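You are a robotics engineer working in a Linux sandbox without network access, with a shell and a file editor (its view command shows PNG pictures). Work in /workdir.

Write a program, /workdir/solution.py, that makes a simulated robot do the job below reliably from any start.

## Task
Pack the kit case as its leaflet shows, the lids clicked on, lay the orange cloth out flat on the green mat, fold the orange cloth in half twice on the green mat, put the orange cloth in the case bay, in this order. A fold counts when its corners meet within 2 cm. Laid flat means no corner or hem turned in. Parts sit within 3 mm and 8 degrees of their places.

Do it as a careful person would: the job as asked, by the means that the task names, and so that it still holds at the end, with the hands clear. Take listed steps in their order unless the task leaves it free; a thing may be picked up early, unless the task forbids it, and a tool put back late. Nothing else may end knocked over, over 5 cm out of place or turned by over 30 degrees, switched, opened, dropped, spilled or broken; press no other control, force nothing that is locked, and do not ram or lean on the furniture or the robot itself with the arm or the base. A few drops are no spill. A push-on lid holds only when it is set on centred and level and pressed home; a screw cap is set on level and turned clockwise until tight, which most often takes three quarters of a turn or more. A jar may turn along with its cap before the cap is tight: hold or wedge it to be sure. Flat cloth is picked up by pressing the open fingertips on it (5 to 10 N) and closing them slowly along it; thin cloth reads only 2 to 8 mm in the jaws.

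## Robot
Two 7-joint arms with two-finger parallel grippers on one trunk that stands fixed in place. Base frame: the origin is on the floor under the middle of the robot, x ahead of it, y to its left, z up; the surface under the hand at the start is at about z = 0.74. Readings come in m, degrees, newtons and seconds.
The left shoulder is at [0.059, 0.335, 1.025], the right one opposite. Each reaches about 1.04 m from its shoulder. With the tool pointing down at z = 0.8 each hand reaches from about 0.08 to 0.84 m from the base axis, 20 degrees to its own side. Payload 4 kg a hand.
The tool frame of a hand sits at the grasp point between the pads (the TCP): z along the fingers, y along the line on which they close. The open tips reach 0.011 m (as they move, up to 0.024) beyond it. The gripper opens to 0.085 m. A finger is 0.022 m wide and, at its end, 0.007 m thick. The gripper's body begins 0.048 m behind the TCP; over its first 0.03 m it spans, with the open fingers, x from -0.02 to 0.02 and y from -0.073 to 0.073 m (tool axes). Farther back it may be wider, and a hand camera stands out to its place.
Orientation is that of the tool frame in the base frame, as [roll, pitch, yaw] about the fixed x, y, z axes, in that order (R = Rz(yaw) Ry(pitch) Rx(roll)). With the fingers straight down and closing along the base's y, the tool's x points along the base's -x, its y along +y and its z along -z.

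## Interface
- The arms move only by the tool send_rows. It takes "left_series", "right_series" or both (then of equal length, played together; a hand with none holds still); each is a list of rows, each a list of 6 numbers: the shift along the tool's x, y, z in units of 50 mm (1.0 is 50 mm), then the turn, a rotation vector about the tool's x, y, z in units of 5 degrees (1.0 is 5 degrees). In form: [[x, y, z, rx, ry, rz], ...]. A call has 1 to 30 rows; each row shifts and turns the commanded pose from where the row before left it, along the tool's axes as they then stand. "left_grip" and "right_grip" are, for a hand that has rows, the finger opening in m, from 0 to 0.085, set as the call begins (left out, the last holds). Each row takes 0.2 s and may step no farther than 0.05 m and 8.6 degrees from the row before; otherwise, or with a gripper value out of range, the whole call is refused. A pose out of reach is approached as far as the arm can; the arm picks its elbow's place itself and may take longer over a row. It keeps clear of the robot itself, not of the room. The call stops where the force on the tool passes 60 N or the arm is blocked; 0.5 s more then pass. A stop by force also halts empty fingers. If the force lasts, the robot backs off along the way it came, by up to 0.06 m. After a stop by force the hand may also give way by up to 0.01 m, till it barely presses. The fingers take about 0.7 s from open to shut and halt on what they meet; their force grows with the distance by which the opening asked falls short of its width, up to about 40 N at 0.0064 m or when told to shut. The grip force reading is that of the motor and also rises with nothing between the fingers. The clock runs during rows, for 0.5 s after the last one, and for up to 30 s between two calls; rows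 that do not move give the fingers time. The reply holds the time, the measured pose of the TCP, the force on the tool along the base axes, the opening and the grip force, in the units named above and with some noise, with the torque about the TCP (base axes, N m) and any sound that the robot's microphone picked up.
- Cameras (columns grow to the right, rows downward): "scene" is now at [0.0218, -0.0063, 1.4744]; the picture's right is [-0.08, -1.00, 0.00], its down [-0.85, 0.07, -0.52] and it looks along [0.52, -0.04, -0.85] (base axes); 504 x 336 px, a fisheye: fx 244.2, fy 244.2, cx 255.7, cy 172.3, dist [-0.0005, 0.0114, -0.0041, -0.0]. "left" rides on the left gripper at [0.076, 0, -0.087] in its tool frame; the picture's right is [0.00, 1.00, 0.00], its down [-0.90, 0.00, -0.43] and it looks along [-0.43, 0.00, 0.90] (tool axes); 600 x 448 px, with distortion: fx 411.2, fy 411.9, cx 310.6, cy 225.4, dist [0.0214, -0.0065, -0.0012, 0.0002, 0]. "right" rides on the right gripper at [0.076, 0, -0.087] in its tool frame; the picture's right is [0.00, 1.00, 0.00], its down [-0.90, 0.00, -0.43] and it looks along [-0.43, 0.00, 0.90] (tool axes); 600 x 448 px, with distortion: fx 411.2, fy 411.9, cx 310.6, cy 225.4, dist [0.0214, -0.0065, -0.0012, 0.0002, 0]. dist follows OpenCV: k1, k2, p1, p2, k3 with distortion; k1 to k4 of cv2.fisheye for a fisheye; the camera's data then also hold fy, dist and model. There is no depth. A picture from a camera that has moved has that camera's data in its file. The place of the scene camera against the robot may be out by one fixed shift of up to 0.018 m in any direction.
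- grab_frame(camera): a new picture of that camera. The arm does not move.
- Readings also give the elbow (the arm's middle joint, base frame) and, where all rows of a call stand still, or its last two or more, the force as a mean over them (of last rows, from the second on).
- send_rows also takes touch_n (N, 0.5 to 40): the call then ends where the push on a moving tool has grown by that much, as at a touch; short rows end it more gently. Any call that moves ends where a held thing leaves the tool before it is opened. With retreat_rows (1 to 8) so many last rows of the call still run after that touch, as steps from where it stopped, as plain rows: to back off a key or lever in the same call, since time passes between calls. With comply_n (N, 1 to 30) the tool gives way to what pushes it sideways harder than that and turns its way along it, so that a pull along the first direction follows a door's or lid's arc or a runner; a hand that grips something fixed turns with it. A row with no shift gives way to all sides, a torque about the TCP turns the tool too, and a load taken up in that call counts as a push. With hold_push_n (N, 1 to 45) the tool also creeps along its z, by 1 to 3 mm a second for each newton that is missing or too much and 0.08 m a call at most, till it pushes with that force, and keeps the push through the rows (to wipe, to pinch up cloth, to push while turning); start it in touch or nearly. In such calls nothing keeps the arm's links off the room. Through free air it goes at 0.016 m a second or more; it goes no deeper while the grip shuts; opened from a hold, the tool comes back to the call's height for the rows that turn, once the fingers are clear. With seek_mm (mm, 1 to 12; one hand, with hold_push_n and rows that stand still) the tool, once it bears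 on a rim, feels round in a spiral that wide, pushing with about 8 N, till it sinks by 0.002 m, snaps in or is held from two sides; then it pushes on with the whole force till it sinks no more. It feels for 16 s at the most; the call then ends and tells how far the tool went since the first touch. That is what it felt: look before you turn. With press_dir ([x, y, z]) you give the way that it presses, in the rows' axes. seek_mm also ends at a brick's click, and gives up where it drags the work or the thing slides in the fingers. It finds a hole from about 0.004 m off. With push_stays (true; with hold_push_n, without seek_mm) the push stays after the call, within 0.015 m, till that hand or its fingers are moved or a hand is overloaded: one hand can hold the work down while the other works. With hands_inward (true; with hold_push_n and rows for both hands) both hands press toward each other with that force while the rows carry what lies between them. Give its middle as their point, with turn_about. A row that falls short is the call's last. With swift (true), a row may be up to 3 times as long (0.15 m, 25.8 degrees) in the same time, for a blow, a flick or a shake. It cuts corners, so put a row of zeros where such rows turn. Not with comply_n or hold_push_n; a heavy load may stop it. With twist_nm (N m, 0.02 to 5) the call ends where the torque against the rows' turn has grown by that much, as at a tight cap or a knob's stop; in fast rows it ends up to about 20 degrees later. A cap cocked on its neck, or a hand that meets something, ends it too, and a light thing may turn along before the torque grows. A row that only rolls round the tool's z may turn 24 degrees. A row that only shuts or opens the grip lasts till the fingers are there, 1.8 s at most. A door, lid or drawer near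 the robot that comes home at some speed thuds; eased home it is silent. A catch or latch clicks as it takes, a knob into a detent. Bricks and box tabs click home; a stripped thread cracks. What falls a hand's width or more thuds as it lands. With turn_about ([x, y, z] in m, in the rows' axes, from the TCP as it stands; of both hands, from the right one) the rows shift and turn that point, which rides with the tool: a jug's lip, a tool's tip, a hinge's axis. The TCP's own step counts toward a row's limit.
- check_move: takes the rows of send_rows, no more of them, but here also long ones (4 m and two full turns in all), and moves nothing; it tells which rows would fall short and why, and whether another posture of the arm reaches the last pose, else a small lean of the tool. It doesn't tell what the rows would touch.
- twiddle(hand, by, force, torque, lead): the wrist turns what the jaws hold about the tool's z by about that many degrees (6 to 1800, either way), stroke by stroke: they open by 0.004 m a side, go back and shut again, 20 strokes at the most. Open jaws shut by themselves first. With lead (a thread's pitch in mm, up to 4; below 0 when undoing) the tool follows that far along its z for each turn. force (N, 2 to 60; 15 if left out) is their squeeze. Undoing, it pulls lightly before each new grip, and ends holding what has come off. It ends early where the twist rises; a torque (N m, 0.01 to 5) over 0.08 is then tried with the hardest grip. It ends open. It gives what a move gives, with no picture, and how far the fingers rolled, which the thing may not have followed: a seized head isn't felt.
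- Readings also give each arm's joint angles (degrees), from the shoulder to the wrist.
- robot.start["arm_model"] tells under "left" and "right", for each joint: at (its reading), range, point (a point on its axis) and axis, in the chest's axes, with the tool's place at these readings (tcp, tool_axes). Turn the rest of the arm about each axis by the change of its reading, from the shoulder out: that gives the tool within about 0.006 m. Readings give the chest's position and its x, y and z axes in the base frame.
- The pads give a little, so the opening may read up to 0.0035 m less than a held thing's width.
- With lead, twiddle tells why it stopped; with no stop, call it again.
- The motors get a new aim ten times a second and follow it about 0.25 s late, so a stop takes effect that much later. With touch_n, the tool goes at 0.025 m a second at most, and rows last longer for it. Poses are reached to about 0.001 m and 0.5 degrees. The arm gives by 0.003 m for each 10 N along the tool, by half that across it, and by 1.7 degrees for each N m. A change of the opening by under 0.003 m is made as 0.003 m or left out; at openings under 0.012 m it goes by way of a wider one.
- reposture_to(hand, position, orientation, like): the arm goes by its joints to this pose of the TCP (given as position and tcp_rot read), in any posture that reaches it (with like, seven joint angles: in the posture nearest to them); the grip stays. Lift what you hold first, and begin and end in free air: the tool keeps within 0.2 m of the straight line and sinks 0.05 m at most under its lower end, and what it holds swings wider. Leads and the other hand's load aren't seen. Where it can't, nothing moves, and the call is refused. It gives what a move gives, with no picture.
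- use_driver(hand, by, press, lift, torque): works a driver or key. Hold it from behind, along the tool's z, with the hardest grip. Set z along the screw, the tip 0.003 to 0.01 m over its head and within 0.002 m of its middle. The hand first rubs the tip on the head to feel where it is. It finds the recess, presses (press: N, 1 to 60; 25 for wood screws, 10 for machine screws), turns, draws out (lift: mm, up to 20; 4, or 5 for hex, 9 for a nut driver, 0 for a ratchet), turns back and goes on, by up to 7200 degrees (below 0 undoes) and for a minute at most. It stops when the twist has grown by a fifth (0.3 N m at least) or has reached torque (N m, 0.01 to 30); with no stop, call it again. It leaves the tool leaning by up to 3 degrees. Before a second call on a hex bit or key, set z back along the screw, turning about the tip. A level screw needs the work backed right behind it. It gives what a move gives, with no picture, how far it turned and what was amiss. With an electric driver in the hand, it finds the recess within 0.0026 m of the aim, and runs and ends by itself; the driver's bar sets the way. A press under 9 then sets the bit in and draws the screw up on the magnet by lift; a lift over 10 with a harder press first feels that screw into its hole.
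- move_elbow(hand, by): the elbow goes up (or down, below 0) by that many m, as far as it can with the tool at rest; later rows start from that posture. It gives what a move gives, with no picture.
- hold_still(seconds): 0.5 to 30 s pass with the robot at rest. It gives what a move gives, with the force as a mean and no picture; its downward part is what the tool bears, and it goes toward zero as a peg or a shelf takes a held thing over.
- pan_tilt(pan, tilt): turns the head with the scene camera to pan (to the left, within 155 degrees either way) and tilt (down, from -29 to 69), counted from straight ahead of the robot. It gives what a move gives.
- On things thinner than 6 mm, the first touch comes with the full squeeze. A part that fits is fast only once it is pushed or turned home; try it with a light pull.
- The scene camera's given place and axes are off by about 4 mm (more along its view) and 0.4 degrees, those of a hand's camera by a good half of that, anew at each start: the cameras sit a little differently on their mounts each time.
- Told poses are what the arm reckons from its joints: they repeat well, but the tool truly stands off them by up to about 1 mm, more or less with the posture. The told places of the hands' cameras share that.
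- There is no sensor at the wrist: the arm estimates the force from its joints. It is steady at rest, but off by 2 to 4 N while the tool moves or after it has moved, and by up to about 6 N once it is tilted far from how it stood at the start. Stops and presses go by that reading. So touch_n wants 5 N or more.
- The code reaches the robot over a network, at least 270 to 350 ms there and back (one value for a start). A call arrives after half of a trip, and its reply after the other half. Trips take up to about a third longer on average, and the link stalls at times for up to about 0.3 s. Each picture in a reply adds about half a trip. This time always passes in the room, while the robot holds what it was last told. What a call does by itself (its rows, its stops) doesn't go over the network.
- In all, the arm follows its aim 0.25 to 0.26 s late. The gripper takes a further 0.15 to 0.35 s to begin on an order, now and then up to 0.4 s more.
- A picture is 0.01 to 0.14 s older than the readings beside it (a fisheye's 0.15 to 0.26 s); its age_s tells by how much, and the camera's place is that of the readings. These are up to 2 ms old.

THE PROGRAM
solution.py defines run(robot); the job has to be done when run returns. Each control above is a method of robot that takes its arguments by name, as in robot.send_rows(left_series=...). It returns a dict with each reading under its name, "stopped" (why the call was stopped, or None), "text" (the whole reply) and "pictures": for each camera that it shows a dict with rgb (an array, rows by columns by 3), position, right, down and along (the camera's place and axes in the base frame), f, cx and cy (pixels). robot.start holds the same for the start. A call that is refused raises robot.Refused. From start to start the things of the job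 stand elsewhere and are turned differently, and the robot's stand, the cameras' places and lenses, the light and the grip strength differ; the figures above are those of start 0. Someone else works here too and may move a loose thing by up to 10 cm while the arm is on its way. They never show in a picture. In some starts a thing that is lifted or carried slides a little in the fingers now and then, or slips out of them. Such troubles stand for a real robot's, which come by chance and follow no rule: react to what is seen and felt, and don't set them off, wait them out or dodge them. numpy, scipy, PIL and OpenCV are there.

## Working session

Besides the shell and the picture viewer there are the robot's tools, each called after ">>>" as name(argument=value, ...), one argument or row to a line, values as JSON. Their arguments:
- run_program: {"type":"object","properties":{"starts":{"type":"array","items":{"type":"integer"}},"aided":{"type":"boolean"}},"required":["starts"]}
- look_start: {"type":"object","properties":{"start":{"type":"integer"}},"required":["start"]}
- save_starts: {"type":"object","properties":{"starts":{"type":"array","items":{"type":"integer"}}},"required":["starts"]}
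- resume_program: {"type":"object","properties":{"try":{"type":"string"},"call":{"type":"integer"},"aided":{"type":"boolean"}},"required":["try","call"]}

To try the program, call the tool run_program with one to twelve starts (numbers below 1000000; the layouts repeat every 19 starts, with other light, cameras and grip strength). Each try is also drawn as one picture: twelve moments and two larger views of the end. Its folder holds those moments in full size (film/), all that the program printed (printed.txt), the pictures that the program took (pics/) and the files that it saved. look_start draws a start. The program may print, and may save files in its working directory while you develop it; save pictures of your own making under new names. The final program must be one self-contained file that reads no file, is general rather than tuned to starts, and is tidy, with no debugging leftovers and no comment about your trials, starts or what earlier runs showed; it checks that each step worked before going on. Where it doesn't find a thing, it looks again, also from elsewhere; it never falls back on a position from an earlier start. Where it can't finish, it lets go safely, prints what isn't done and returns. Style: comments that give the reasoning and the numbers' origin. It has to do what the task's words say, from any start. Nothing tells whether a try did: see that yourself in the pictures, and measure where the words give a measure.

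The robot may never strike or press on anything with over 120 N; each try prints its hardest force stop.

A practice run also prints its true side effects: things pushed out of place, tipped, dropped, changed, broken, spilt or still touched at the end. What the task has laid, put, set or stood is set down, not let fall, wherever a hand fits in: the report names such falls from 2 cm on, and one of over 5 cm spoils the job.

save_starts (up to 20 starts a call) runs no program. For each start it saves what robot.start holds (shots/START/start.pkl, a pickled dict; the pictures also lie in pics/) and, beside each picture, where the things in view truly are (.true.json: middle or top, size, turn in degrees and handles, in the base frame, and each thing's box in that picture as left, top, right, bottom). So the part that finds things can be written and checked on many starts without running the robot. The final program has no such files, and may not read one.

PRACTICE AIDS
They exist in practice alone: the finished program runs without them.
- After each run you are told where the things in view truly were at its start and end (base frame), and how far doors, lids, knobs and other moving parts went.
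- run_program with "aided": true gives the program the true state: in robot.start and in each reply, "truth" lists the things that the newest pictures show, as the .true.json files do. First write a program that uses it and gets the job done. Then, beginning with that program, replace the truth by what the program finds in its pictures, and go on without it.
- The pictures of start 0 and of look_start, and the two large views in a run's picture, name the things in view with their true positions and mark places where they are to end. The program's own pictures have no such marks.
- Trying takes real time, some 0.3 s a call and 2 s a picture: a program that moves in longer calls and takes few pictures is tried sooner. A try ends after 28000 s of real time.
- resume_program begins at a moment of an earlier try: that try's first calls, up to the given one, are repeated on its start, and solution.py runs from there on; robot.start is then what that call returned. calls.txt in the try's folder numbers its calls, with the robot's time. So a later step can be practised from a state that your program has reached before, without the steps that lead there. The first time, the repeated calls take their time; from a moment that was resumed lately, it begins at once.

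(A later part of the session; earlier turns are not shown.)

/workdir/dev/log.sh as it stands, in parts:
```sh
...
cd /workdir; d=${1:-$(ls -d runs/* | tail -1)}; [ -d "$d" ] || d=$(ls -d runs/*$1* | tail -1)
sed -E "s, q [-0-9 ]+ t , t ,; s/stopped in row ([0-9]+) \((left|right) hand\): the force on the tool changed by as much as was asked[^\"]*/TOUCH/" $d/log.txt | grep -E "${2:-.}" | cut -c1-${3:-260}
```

>>> resume_program(
  try="031_start20",
  call=342,
  aided=true,
)

```text
start 20: the program ran to its end; ended at 805 s after 46 calls; force stops 0; side effects: none; picture: runs/035_start20/film.png
truly, at the start (base frame, m): red parts pot middle [0.459, 0.237, 0.761], turned -97.0 degrees; yellow parts pot middle [0.521, 0.317, 0.761], turned -104.0 degrees; blue parts pot middle [0.539, -0.135, 0.761], turned 137.0 degrees; dark pusher middle [0.54, 0.172, 0.768], turned 139.0 degrees; red pot lid middle [0.592, 0.362, 0.748], turned -6.0 degrees; yellow pot lid middle [0.474, 0.123, 0.748], turned -111.0 degrees; blue pot lid middle [0.44, 0.338, 0.748], turned -35.0 degrees; orange cloth middle [0.678, -0.089, 0.762], its own corners [[0.574, -0.074, 0.741], [0.667, -0.186, 0.741], [0.689, -0.153, 0.741], [0.717, 0.017, 0.741]], 26% lying open; green mat top [0.635, -0.165, 0.74], turned -90.0 degrees; case bay top [0.721, 0.2, 0.746], turned -90.0 degrees; kit case middle [0.695, 0.2, 0.755], turned -90.0 degrees; black lock pack middle [0.595, 0.47, 0.748], turned -86.0 degrees; red lock pack middle [0.705, 0.47, 0.748], turned -93.0 degrees
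truly, at the end (base frame, m): red parts pot middle [0.607, 0.285, 0.767], turned -97.0 degrees; yellow parts pot middle [0.607, 0.225, 0.767], turned -174.0 degrees; blue parts pot middle [0.607, 0.164, 0.767], turned 57.0 degrees; dark pusher middle [0.606, 0.109, 0.774], turned 59.0 degrees; red pot lid middle [0.607, 0.285, 0.79], turned -6.0 degrees; yellow pot lid middle [0.607, 0.225, 0.79], turned -112.0 degrees; blue pot lid middle [0.607, 0.164, 0.79], turned -35.0 degrees; orange cloth middle [0.568, -0.172, 0.743], its own corners [[0.41, -0.036, 0.741], [0.403, -0.29, 0.741], [0.738, -0.3, 0.746], [0.741, -0.055, 0.748]], 95% lying open; green mat top [0.635, -0.165, 0.74], turned -90.0 degrees; case bay top [0.721, 0.2, 0.746], turned -90.0 degrees; black lock pack middle [0.595, 0.47, 0.748], turned -86.0 degrees; brown mailer right front ear middle [0.568, 0.65, 0.741], turned to -0.0 degrees (shut 90.0, open 0.0); red lock pack middle [0.705, 0.47, 0.748], turned -93.0 degrees; brown mailer right inner wall middle [0.655, 0.571, 0.741], turned to 0.0 degrees (shut 90.0, open 0.0); kit case middle [0.695, 0.2, 0.755], turned -90.0 degrees; brown mailer right outer wall middle [0.655, 0.64, 0.741], turned to -0.0 degrees (shut 90.0, open 0.0)
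truly, parts that move: brown mailer right front ear turns from 90 (shut) to 0 (open) degrees: -0 at the start, -0 to -0 on the way, -0 at the end; brown mailer right outer wall turns from 90 (shut) to 0 (open) degrees: -0 at the start, -0 to -0 on the way, -0 at the end; brown mailer right inner wall turns from 90 (shut) to 0 (open) degrees: 0 at the start, 0 to 0 on the way, 0 at the end
```

```bash
cd /workdir; python dev/cl.py 035_start20 3; grep -c . runs/035_start20/log.txt
```

```text
1 701/4 SHEET start 1.004 [ 0.6222 -0.1602] -1.5 [0.3513 0.2543] 0.0068 | 452,-28,1 445,-281,6 796,-285,7 799,-46,8 0.99 0.748
    GRIP [0.0019, 0.0026]
23 755/156 SHEET A 1.017 [ 0.5902 -0.1655] -0.4 [0.3553 0.2543] 0.0048 | 414,-37,1 416,-289,10 768,-289,6 766,-45,8 0.99 0.75
    GRIP [0.0026, 0.0026]
    NOTE landed 451,-37,1 452,-290,1 746,-294,6 744,-50,8
    NOTE unpinched 436,-38,1 434,-291,1 747,-293,6 744,-50,8
45 804/317 SHEET B 0.958 [ 0.5733 -0.1721] -1.9 [0.3339 0.255 ] 0.0064 | 410,-36,1 403,-290,1 738,-300,6 741,-55,8 0.95 0.76
96
```

View /workdir/v/a.png

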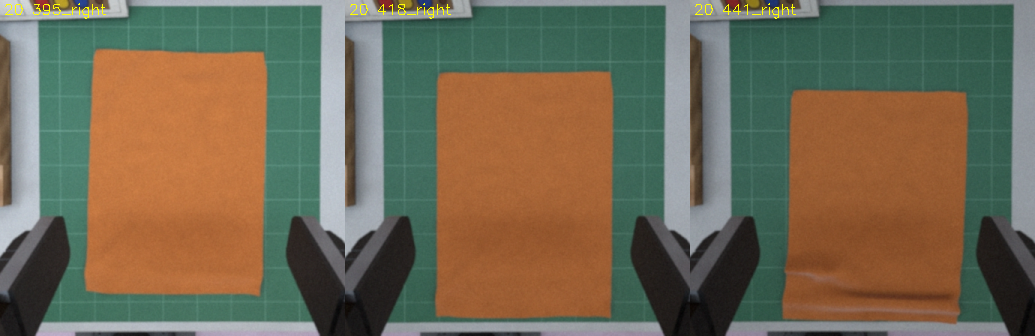

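```bash
cd /workdir
for s in 39 40 42 46 49; do echo == $s; grep -B9 -m1 "TROUBLE" runs/033_start$s/log.txt | cut -c1-150 | sed -E 's/ q [-0-9 ]+ t/ t/' | tail -7; done; echo == 38; grep -A42 -m1 "^HELD" runs/033_start38/log.txt | cut -c1-170 | sed -E 's/ q [-0-9 ]+ t/ t/'; echo == 43; grep -B10 -A14 -m1 "TROUBLE" runs/033_start43/log.txt | cut -c1-150 | sed -E 's/ q [-0-9 ]+ t/ t/'
```

```text
== 39
TRUTH red parts pot [0.508, 0.249, 0.761] tilt 0 yaw -96.0
39 l 0.4587 0.2353 0.8070 90 0 -0 F -1.0 0.5 -1.0 w 0.0624 0.1 t 93.1 145  
TRUTH red parts pot [0.528, 0.254, 0.761] tilt 0 yaw -96.0
40 l 0.4569 0.2359 0.7612 90 0 0 F 0.6 0.9 0.2 w 0.0624 0.0 t 96.2 148 {'touch_n': 7} 
41 l 0.4572 0.2372 0.7617 90 -0 0 F 1.1 0.5 0.8 w 0.0352 0.1 t 98.1 150  
42 pic left 055_left
TROUBLE the red pot is not in the jaws
== 40
TRUTH red pot lid [0.436, 0.255, 0.748] tilt 0 yaw -25.0
87 l 0.4709 0.2955 0.7807 150 -0 -0 F -2.6 -0.1 -1.4 w 0.062 0.2 t 177.2 268  
TRUTH red pot lid [0.425, 0.242, 0.748] tilt 0 yaw -25.0
88 l 0.4717 0.2966 0.7464 150 -0 0 F -2.4 0.4 -0.4 w 0.062 0.0 t 179.6 270 {'touch_n': 7} 
89 l 0.4717 0.2967 0.7465 150 -0 0 F -2.5 0.4 -0.5 w 0.0351 0.1 t 181.4 271  
90 pic left 112_left
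TROUBLE the red lid is not in the jaws
== 42
TRUTH blue parts pot [0.416, -0.053, 0.761] tilt 0 yaw -109.0
71 l 0.4552 -0.0177 0.8069 90 0 0 F -1.2 -0.2 -0.4 w 0.0625 0.0 t 151.3 231  
TRUTH blue parts pot [0.39, -0.077, 0.761] tilt 0 yaw -109.0
72 l 0.4568 -0.0176 0.7610 90 0 0 F -0.9 1.0 -0.9 w 0.0625 0.0 t 154.4 233 {'touch_n': 7} 
73 l 0.4569 -0.0177 0.7612 90 0 0 F -1.1 1.2 -0.9 w 0.0352 0.1 t 156.3 235  
74 pic left 094_left
TROUBLE the blue pot is not in the jaws
== 46
TRUTH blue parts pot [0.535, 0.213, 0.761] tilt 0 yaw -75.0
71 l 0.5701 0.2674 0.8067 150 -0 0 F -1.1 -0.9 -1.2 w 0.0625 0.1 t 148.4 216  
TRUTH blue parts pot [0.522, 0.193, 0.761] tilt 0 yaw -75.0
72 l 0.5706 0.2678 0.7608 150 0 -0 F -1.4 1.4 -0.3 w 0.0625 0.0 t 151.4 220 {'touch_n': 7} 
73 l 0.5707 0.2678 0.7611 150 0 -0 F -1.4 1.3 -0.3 w 0.0353 0.1 t 153.1 221  
74 pic left 094_left
TROUBLE the blue pot is not in the jaws
== 49
54 pic left 070_left
TRUTH yellow parts pot [0.582, 0.404, 0.761] tilt 0 yaw -94.0
55 l 0.5460 0.3472 0.8066 160 -0 -0 F 1.3 0.4 1.5 w 0.0623 0.1 t 119.7 170  
56 l 0.5469 0.3476 0.7605 160 0 0 F 0.5 0.6 0.2 w 0.0623 0.0 t 122.7 173 {'touch_n': 7} 
57 l 0.5469 0.3476 0.7605 160 0 -0 F 0.7 0.2 0.9 w 0.0353 0.0 t 124.5 175  
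58 pic left 075_left
TROUBLE the yellow pot is not in the jaws
== 38
HELD ('red', 'pot') [-0.1  0.2 21.2] [ 0.2  0.  -0.4] -0.3 0.81
TRUTH red parts pot [0.506, 0.234, 0.801] tilt 0 yaw 169.0
46 l 0.5056 0.2327 0.8016 65 -0 -0 F 0.2 0.2 -0.5 w 0.0424 17.6 t 99.8 158  
TRUTH red parts pot [0.507, 0.235, 0.785] tilt 0 yaw 169.0
47 l 0.5069 0.2340 0.7851 65 -0 -0 F -0.9 -1.3 -0.2 w 0.0424 18.0 t 101.2 160  
TRUTH red parts pot [0.507, 0.234, 0.767] tilt 0 yaw 178.0
48 l 0.5066 0.2324 0.7792 71 0 0 F -0.9 -0.2 0.5 w 0.0421 17.9 t 105.8 168 {'touch_n': 12} ["stopped in row 19 (left hand): the force on the too
INSERT ('red', 'pot') 12.0 False
TRUTH red parts pot [0.507, 0.234, 0.838] tilt 0 yaw 178.0
49 l 0.5067 0.2329 0.8503 71 0 0 F 0.6 0.9 -0.7 w 0.0421 18.6 t 107.1 170  
TRUTH red parts pot [0.506, 0.264, 0.837] tilt 0 yaw -162.0
50 l 0.5067 0.2632 0.8495 90 0 0 F 0.5 -1.4 0.6 w 0.0421 17.8 t 108.7 173  
51 pic left 066_left
HELD ('red', 'pot') [-0.1  0.2 21.2] [ 1.7 -0.1  7.3] -1.0 0.81
TRUTH red parts pot [0.507, 0.235, 0.796] tilt 1 yaw 173.0
52 l 0.5071 0.2342 0.8087 65 -0 -0 F 0.5 0.2 0.0 w 0.0421 18.3 t 111.3 180  
TRUTH red parts pot [0.507, 0.236, 0.781] tilt 1 yaw 172.0
53 l 0.5074 0.2349 0.7934 65 -0 -0 F -1.4 -0.5 2.3 w 0.0421 18.7 t 112.7 183  
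TRUTH red parts pot [0.507, 0.236, 0.767] tilt 0 yaw -167.0
54 l 0.5077 0.2351 0.7791 85 0 0 F -1.2 0.0 0.7 w 0.0421 18.3 t 117.8 193 {'touch_n': 12} ["stopped in row 20 (left hand): the force on the tool
INSERT ('red', 'pot') 4.6 False
TRUTH red parts pot [0.508, 0.236, 0.838] tilt 0 yaw -167.0
55 l 0.5078 0.2347 0.8501 85 0 0 F 0.0 -1.5 -1.2 w 0.0421 17.9 t 119.2 195  
TRUTH red parts pot [0.506, 0.265, 0.838] tilt 0 yaw -163.0
56 l 0.5066 0.2637 0.8494 90 0 0 F 1.5 -0.2 0.8 w 0.0421 17.7 t 120.4 198  
57 pic left 074_left
HELD ('red', 'pot') [-0.1  0.2 21.2] [ 1.7 -0.   5.5] -1.3 0.81
TRUTH red parts pot [0.507, 0.238, 0.794] tilt 0 yaw 172.0
58 l 0.5071 0.2365 0.8067 65 -0 0 F 0.0 0.8 0.3 w 0.0421 18.3 t 123.0 204  
TRUTH red parts pot [0.508, 0.238, 0.782] tilt 1 yaw 172.0
59 l 0.5080 0.2370 0.7938 65 -0 0 F -1.8 -0.2 7.8 w 0.0421 18.0 t 124.4 206  
TRUTH red parts pot [0.508, 0.237, 0.767] tilt 0 yaw -174.0
TRUTH kit case [0.596, 0.153, 0.755] tilt 0 yaw -91.0
60 l 0.5080 0.2361 0.7787 78 0 -0 F 0.5 -0.1 0.2 w 0.0421 18.6 t 129.3 216 {'touch_n': 12} ["stopped in row 20 (left hand): the force on the too
INSERT ('red', 'pot') 6.0 False
TROUBLE the red pot does not go in
61 pic left 079_left
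62 l 0.5080 0.2360 0.7787 78 -0 -1 F 0.8 -0.4 -0.4 w 0.0603 0.1 t 131.4 221  
63 l 0.5084 0.2355 0.8502 78 0 -1 F 0.5 -0.4 -0.9 w 0.0603 0.0 t 132.8 222  
64 l 0.5079 0.2363 0.8800 78 0 -0 F 1.0 0.8 -0.4 w 0.0603 0.1 t 133.8 223  
65 l 0.5237 0.1505 1.0599 180 25 -0 F 0.7 -0.8 -0.2 w 0.0603 0.1 t 138.0 227  
66 pic left 085_left
67 l 0.3925 0.2423 1.0597 180 25 -0 F 0.0 -1.1 0.4 w 0.0853 0.1 t 141.0 231  
== 43
136 l 0.4783 0.3449 0.8403 90 -0 -0 F 0.2 -3.2 -0.5 w 0.0423 0.0 t 270.2 419  
137 pic left 166_left
138 l 0.4796 0.3468 0.8205 90 0 -0 F -2.4 -1.4 2.9 w 0.0423 0.0 t 271.9 422  
139 l 0.4778 0.3473 0.7725 90 -0 0 F 0.0 -0.2 0.8 w 0.0423 0.1 t 275.0 425 {'touch_n': 7} 
140 l 0.4780 0.3473 0.7728 90 -0 0 F 0.0 -0.3 0.7 w 0.0241 22.6 t 277.3 429  
141 pic left 171_left
TRUTH dark pusher [0.478, 0.346, 0.845] tilt 1 yaw 2.0
142 l 0.4785 0.3467 0.8503 90 -0 0 F -1.6 -0.8 0.5 w 0.0241 22.5 t 279.4 433  
TRUTH dark pusher [0.517, 0.21, 0.77] tilt 168 yaw -105.0
143 l 0.6127 0.2267 0.8501 90 -0 0 F -0.6 -0.1 0.6 w 0.0129 0.3 t 281.3 436  ['stopped in row 5 (left hand): the held thing l
TROUBLE stopped in row 5 (left hand): the held thing left the tool; the commanded pose is now the measured one
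TRUTH dark pusher [0.521, 0.217, 0.769] tilt 176 yaw -105.0
144 pic left 174_left
TRUTH dark pusher [0.52, 0.216, 0.768] tilt 180 yaw -105.0
145 l 0.6126 0.2267 0.8499 90 -0 0 F -0.3 -0.8 1.3 w 0.0599 0.1 t 283.7 440  
146 l 0.6123 0.2266 0.8806 90 -0 0 F -0.2 0.9 0.9 w 0.0599 0.1 t 284.8 441  
147 l 0.6737 0.2488 1.0591 180 25 -0 F -3.6 -0.5 -1.8 w 0.0599 0.1 t 288.9 445  
148 pic left 178_left
149 l 0.5426 0.3393 1.0603 180 25 -0 F -0.9 -2.3 -0.6 w 0.0848 0.0 t 291.4 449  
150 pic left 181_left
151 l 0.5434 0.1391 1.0597 180 25 0 F 0.6 -1.1 -0.5 w 0.0848 0.1 t 294.1 454  
152 pic left 183_left
153 l 0.5437 -0.0597 1.0599 180 25 0 F -1.2 0.4 0.5 w 0.0848 0.1 t 296.6 458  
154 pic left 185_left
155 l 0.6721 0.2494 1.0588 180 25 0 F -2.4 -1.4 0.2 w 0.0848 0.0 t 301.7 465  
```

```bash
cd /workdir; wc -l src/*.py dev/*.py
```

```text
    63 src/00_head.py
   169 src/10_motion.py
   247 src/20_vision.py
   200 src/25_things.py
    75 src/28_eyes.py
   239 src/30_kit.py
    89 src/35_outline.py
   363 src/40_cloth.py
    27 src/90_main.py
    20 dev/cl.py
    19 dev/heaps.py
    33 dev/hook.py
    22 dev/kin.py
    64 dev/lib0.py
    49 dev/lib1.py
    28 dev/lib2.py
    42 dev/mock.py
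    16 dev/mont.py
     8 dev/pre.py
    39 dev/t.py
    20 dev/t1.py
     6 dev/t10.py
    29 dev/t11.py
    11 dev/t12.py
    11 dev/t2.py
    19 dev/t3.py
    12 dev/t4.py
    21 dev/t5.py
    19 dev/t6.py
    12 dev/t7.py
    25 dev/t8.py
    24 dev/t9.py
    12 dev/vw.py
    40 dev/x0.py
    29 dev/x1.py
    12 dev/x10.py
    10 dev/x11.py
    12 dev/x12.py
     9 dev/x13.py
    19 dev/x14.py
    19 dev/x15.py
    14 dev/x16.py
    29 dev/x2.py
    25 dev/x3.py
    15 dev/x4.py
    30 dev/x5.py
    10 dev/x6.py
    20 dev/x7.py
    22 dev/x8.py
     9 dev/x9.py
    20 dev/y1.py
    51 dev/y2.py
    19 dev/y3.py
     8 dev/y4.py
    24 dev/y5.py
    15 dev/y6.py
    26 dev/y7.py
  2520 total
```

```bash
cd /workdir; cat src/00_head.py src/10_motion.py
```

```text
"""Pack the kit case, then lay the cloth flat, fold it twice and stow it in the case's bay.

Lengths are in metres, angles in degrees, all in the base frame.  The sizes of the things are
those of this kit and this cloth; where they are is always taken from the pictures.
"""
import contextlib
import functools
import itertools
from collections import namedtuple

import cv2
import numpy as np
from scipy.ndimage import gaussian_filter1d, maximum_filter1d
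from scipy.optimize import least_squares
from scipy.spatial.transform import Rotation

TABLE = 0.74                                # height of the bench and of the thin mat on it
HANDS = ('left', 'right')
SIDE = {'left': 1, 'right': -1}


class Trouble(Exception):
    """A step did not go as meant; whoever catches this looks again and repeats it."""


def vec(*values):
    return np.array(values, float)


def norm(v):
    return np.linalg.norm(v, axis=-1)


def unit(v):
    return v / max(norm(v), 1e-9)


def heading(angle):
    return vec(np.cos(np.radians(angle)), np.sin(np.radians(angle)))


def bearing(v):
    return np.degrees(np.arctan2(v[1], v[0]))


def wrap(angle, period=360):
    return (angle + period / 2) % period - period / 2


def turned(points, angle):
    c, s = heading(angle)
    return np.asarray(points) @ np.array([[c, s], [-s, c]])


def at_height(points, z):
    points = np.asarray(points, float)
    return np.concatenate([points, np.broadcast_to(z, points.shape[:-1])[..., None]], -1)


def circle(radius, count=36):
    return radius * heading(np.arange(count) * 360 / count).T


# ---------------------------------------------------------------------------------- motion
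# A pose is (x, y, z, yaw, lean x, lean y).  x, y, z is the end of the shut fingers.  The hand
# camera stands out toward yaw + 180 and the jaws close along yaw + 90.  The lean tips the
# fingers from straight down toward that horizontal direction, by its length in degrees.

TIP = 0.024                                 # the shut fingertips beyond the TCP
WRIST = 0.3335                              # fingertips to wrist centre, from the arm model
ARM = 0.26, 0.715                           # shoulder to wrist: the elbow allows 0.23 to 0.735
SHOULDER = {hand: vec(0.059, 0.335 * SIDE[hand], 1.025) for hand in HANDS}
FINGERS_DOWN = np.diag([-1.0, 1.0, -1.0])
WIDE = 0.085
ROW_TIME = 0.2
ELBOW_UP = [0, 15, 0, 90, 0, 70, 0]         # the posture with every roll joint in mid-range


def pose(xy, z, yaw, lean=(0, 0)):
    return vec(xy[0], xy[1], z, yaw, lean[0], lean[1])


def shifted(p, xy=(0, 0), z=0.0):
    return p + vec(xy[0], xy[1], z, 0, 0, 0)


def tool_frame(p):
    """The TCP's place and axes at a pose."""
    turn = Rotation.from_rotvec([p[5], -p[4], 0], degrees=True) \
        * Rotation.from_euler('z', p[3], degrees=True)
    axes = turn.as_matrix() @ FINGERS_DOWN
    return p[:3] - TIP * axes[:, 2], axes


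def stretch_of(hand, p):
    return norm(p[:3] - WRIST * tool_frame(p)[1][:, 2] - SHOULDER[hand])


def reachable(hand, p, along=None):
    """The pose, leant from or to the shoulder (or along a given line) till the arm gets there."""
    p = p.copy()
    away = unit((p[:3] - SHOULDER[hand])[:2])
    if along is not None:
        away = along * np.sign(along @ away)
    for _ in range(100):
        stretch = stretch_of(hand, p)
        if ARM[0] <= stretch <= ARM[1]:
            break
        p[4:] += 0.5 * away * np.sign(stretch - ARM[1])
    return p


def yaw_room(hand, p):
    """Degrees left before the last joint ends, which it does with the camera under the forearm."""
    middle = 180 * SIDE[hand] + bearing(p[:3] - SHOULDER[hand])
    return 170 - abs(p[3] - middle)


def rows_between(a, b, speed):
    """How many rows a move takes at that speed and at 8 degrees a row, just under the limit."""
    step = b - a
    travel = norm(step[:3]) + TIP * np.radians(norm(step[4:]))
    return max(travel / (speed * ROW_TIME), (abs(step[3]) + norm(step[4:])) / 8)


class Arms:
    """Moves the hands through poses.  Rows are worked out from the pose last read."""

    def __init__(self, robot):
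        self.robot = robot
        self.readings = dict(robot.start)
        self.yaw = {hand: 0.0 for hand in HANDS}

    def frame(self, hand):
        turn = Rotation.from_euler('xyz', self.readings[hand + '_tcp_rot'], degrees=True)
        return vec(*self.readings[hand + '_position']), turn.as_matrix()

    def pose(self, hand):
        tcp, axes = self.frame(hand)
        lean = unit(axes[:2, 2]) * np.degrees(np.arccos(np.clip(-axes[2, 2], -1, 1)))
        upright = Rotation.from_rotvec([-lean[1], lean[0], 0], degrees=True).as_matrix() @ axes
        yaw = self.yaw[hand] + wrap(bearing(-upright[:, 0]) - self.yaw[hand])
        return vec(*(tcp + TIP * axes[:, 2]), yaw, *lean)

    def width(self, hand):
        return self.readings[hand + '_grip_width']

    def push(self, hand):
        return vec(*self.readings[hand + '_contact_force'])

    def call(self, control, **arguments):
        try:
            reply = getattr(self.robot, control)(**arguments)
        except self.robot.Refused as refusal:
            raise Trouble(f'{control} was refused: {refusal}') from refusal
        self.readings.update(reply)
        return reply

    def play(self, paths, grips=None, **options):
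        """One row per pose.  Any stop but the touch that was asked for is trouble."""
        series = {}
        for hand, path in paths.items():
            frames = [self.frame(hand)] + [tool_frame(p) for p in path]
            series[hand] = [
                [*(axes.T @ (next_tcp - tcp) / 0.05).round(6).tolist(),
                 *(Rotation.from_matrix(axes.T @ next_axes).as_rotvec(degrees=True) / 5)
                 .round(6).tolist()]
                for (tcp, axes), (next_tcp, next_axes) in zip(frames, frames[1:])]
        opening = {hand + '_grip': float(width) for hand, width in (grips or {}).items()}
        count = len(path)
        for first in range(0, count, 20):       # 20 rows turn less than half way round
            rows = {hand + '_series': series[hand][first:first + 20] for hand in paths}
            reply = self.call('send_rows', **rows, **opening, **options)
            opening = {}
            for hand in paths:
                self.yaw[hand] = self.pose(hand)[3]
            if reply['stopped']:
                if 'seek_mm' in options or 'as much as was asked' in reply['stopped']:
                    return reply
                raise Trouble(reply['stopped'])
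            if 'out of reach' in reply['text']:
                raise Trouble('a hand fell short of its pose')
        return reply

    def move(self, targets, grips=None, speed=0.2, settle=0, **options):
        """Straight to the targets; then so many still rows."""
        starts = {hand: self.pose(hand) for hand in targets}
        count = max(1, *(rows_between(starts[hand], targets[hand], speed) for hand in targets))
        shares = [*np.linspace(0, 1, int(np.ceil(count)) + 1)[1:], *[1] * settle]
        paths = {hand: [starts[hand] + share * (targets[hand] - starts[hand]) for share in shares]
                 for hand in targets}
        return self.play(paths, grips, **options)

    def go(self, hand, target, grip=None, **options):
        return self.move({hand: target}, None if grip is None else {hand: grip}, **options)

    def hold(self, grips, rows=1, **options):
        """Set the fingers with the hands standing still.  A gripper may be late to begin, so wait
        till each has come to its opening or squeezes something.
        """
        ways = {hand: np.sign(width - self.width(hand)) for hand, width in grips.items()}
        for order in (grips, None, None, None):
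            self.play({hand: [self.pose(hand)] * rows for hand in grips}, order, **options)
            if all((width - self.width(hand)) * ways[hand] < 0.002 or self.readings[hand + '_finger_force'] > 8
                   for hand, width in grips.items()):
                break

    def rise(self, hands, z, **options):
        """Straight up to a height, if not there yet."""
        poses = {hand: self.pose(hand) for hand in hands}
        targets = {hand: reachable(hand, shifted(p, z=z - p[2]))
                   for hand, p in poses.items() if p[2] < z - 0.002}
        if targets:
            self.move(targets, **options)

    @staticmethod
    def rest(hand):
        """Beside the work, high above it and out of the other arm's way."""
        return pose((0.40, 0.40 * SIDE[hand]), 1.0, 180 * SIDE[hand])

    def park(self, hands):
        self.rise(hands, 0.88)
        self.move({hand: self.rest(hand) for hand in hands}, {hand: WIDE for hand in hands})

    def unwind(self, hand):
        """To the resting pose by the joints, which also puts the elbow in its best place."""
        tcp, _ = tool_frame(self.rest(hand))
        self.call('reposture_to', hand=hand, position=tcp.tolist(), orientation=[180, 0, 0],
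                  like=ELBOW_UP)
        self.yaw[hand] = 180.0 * SIDE[hand]
```

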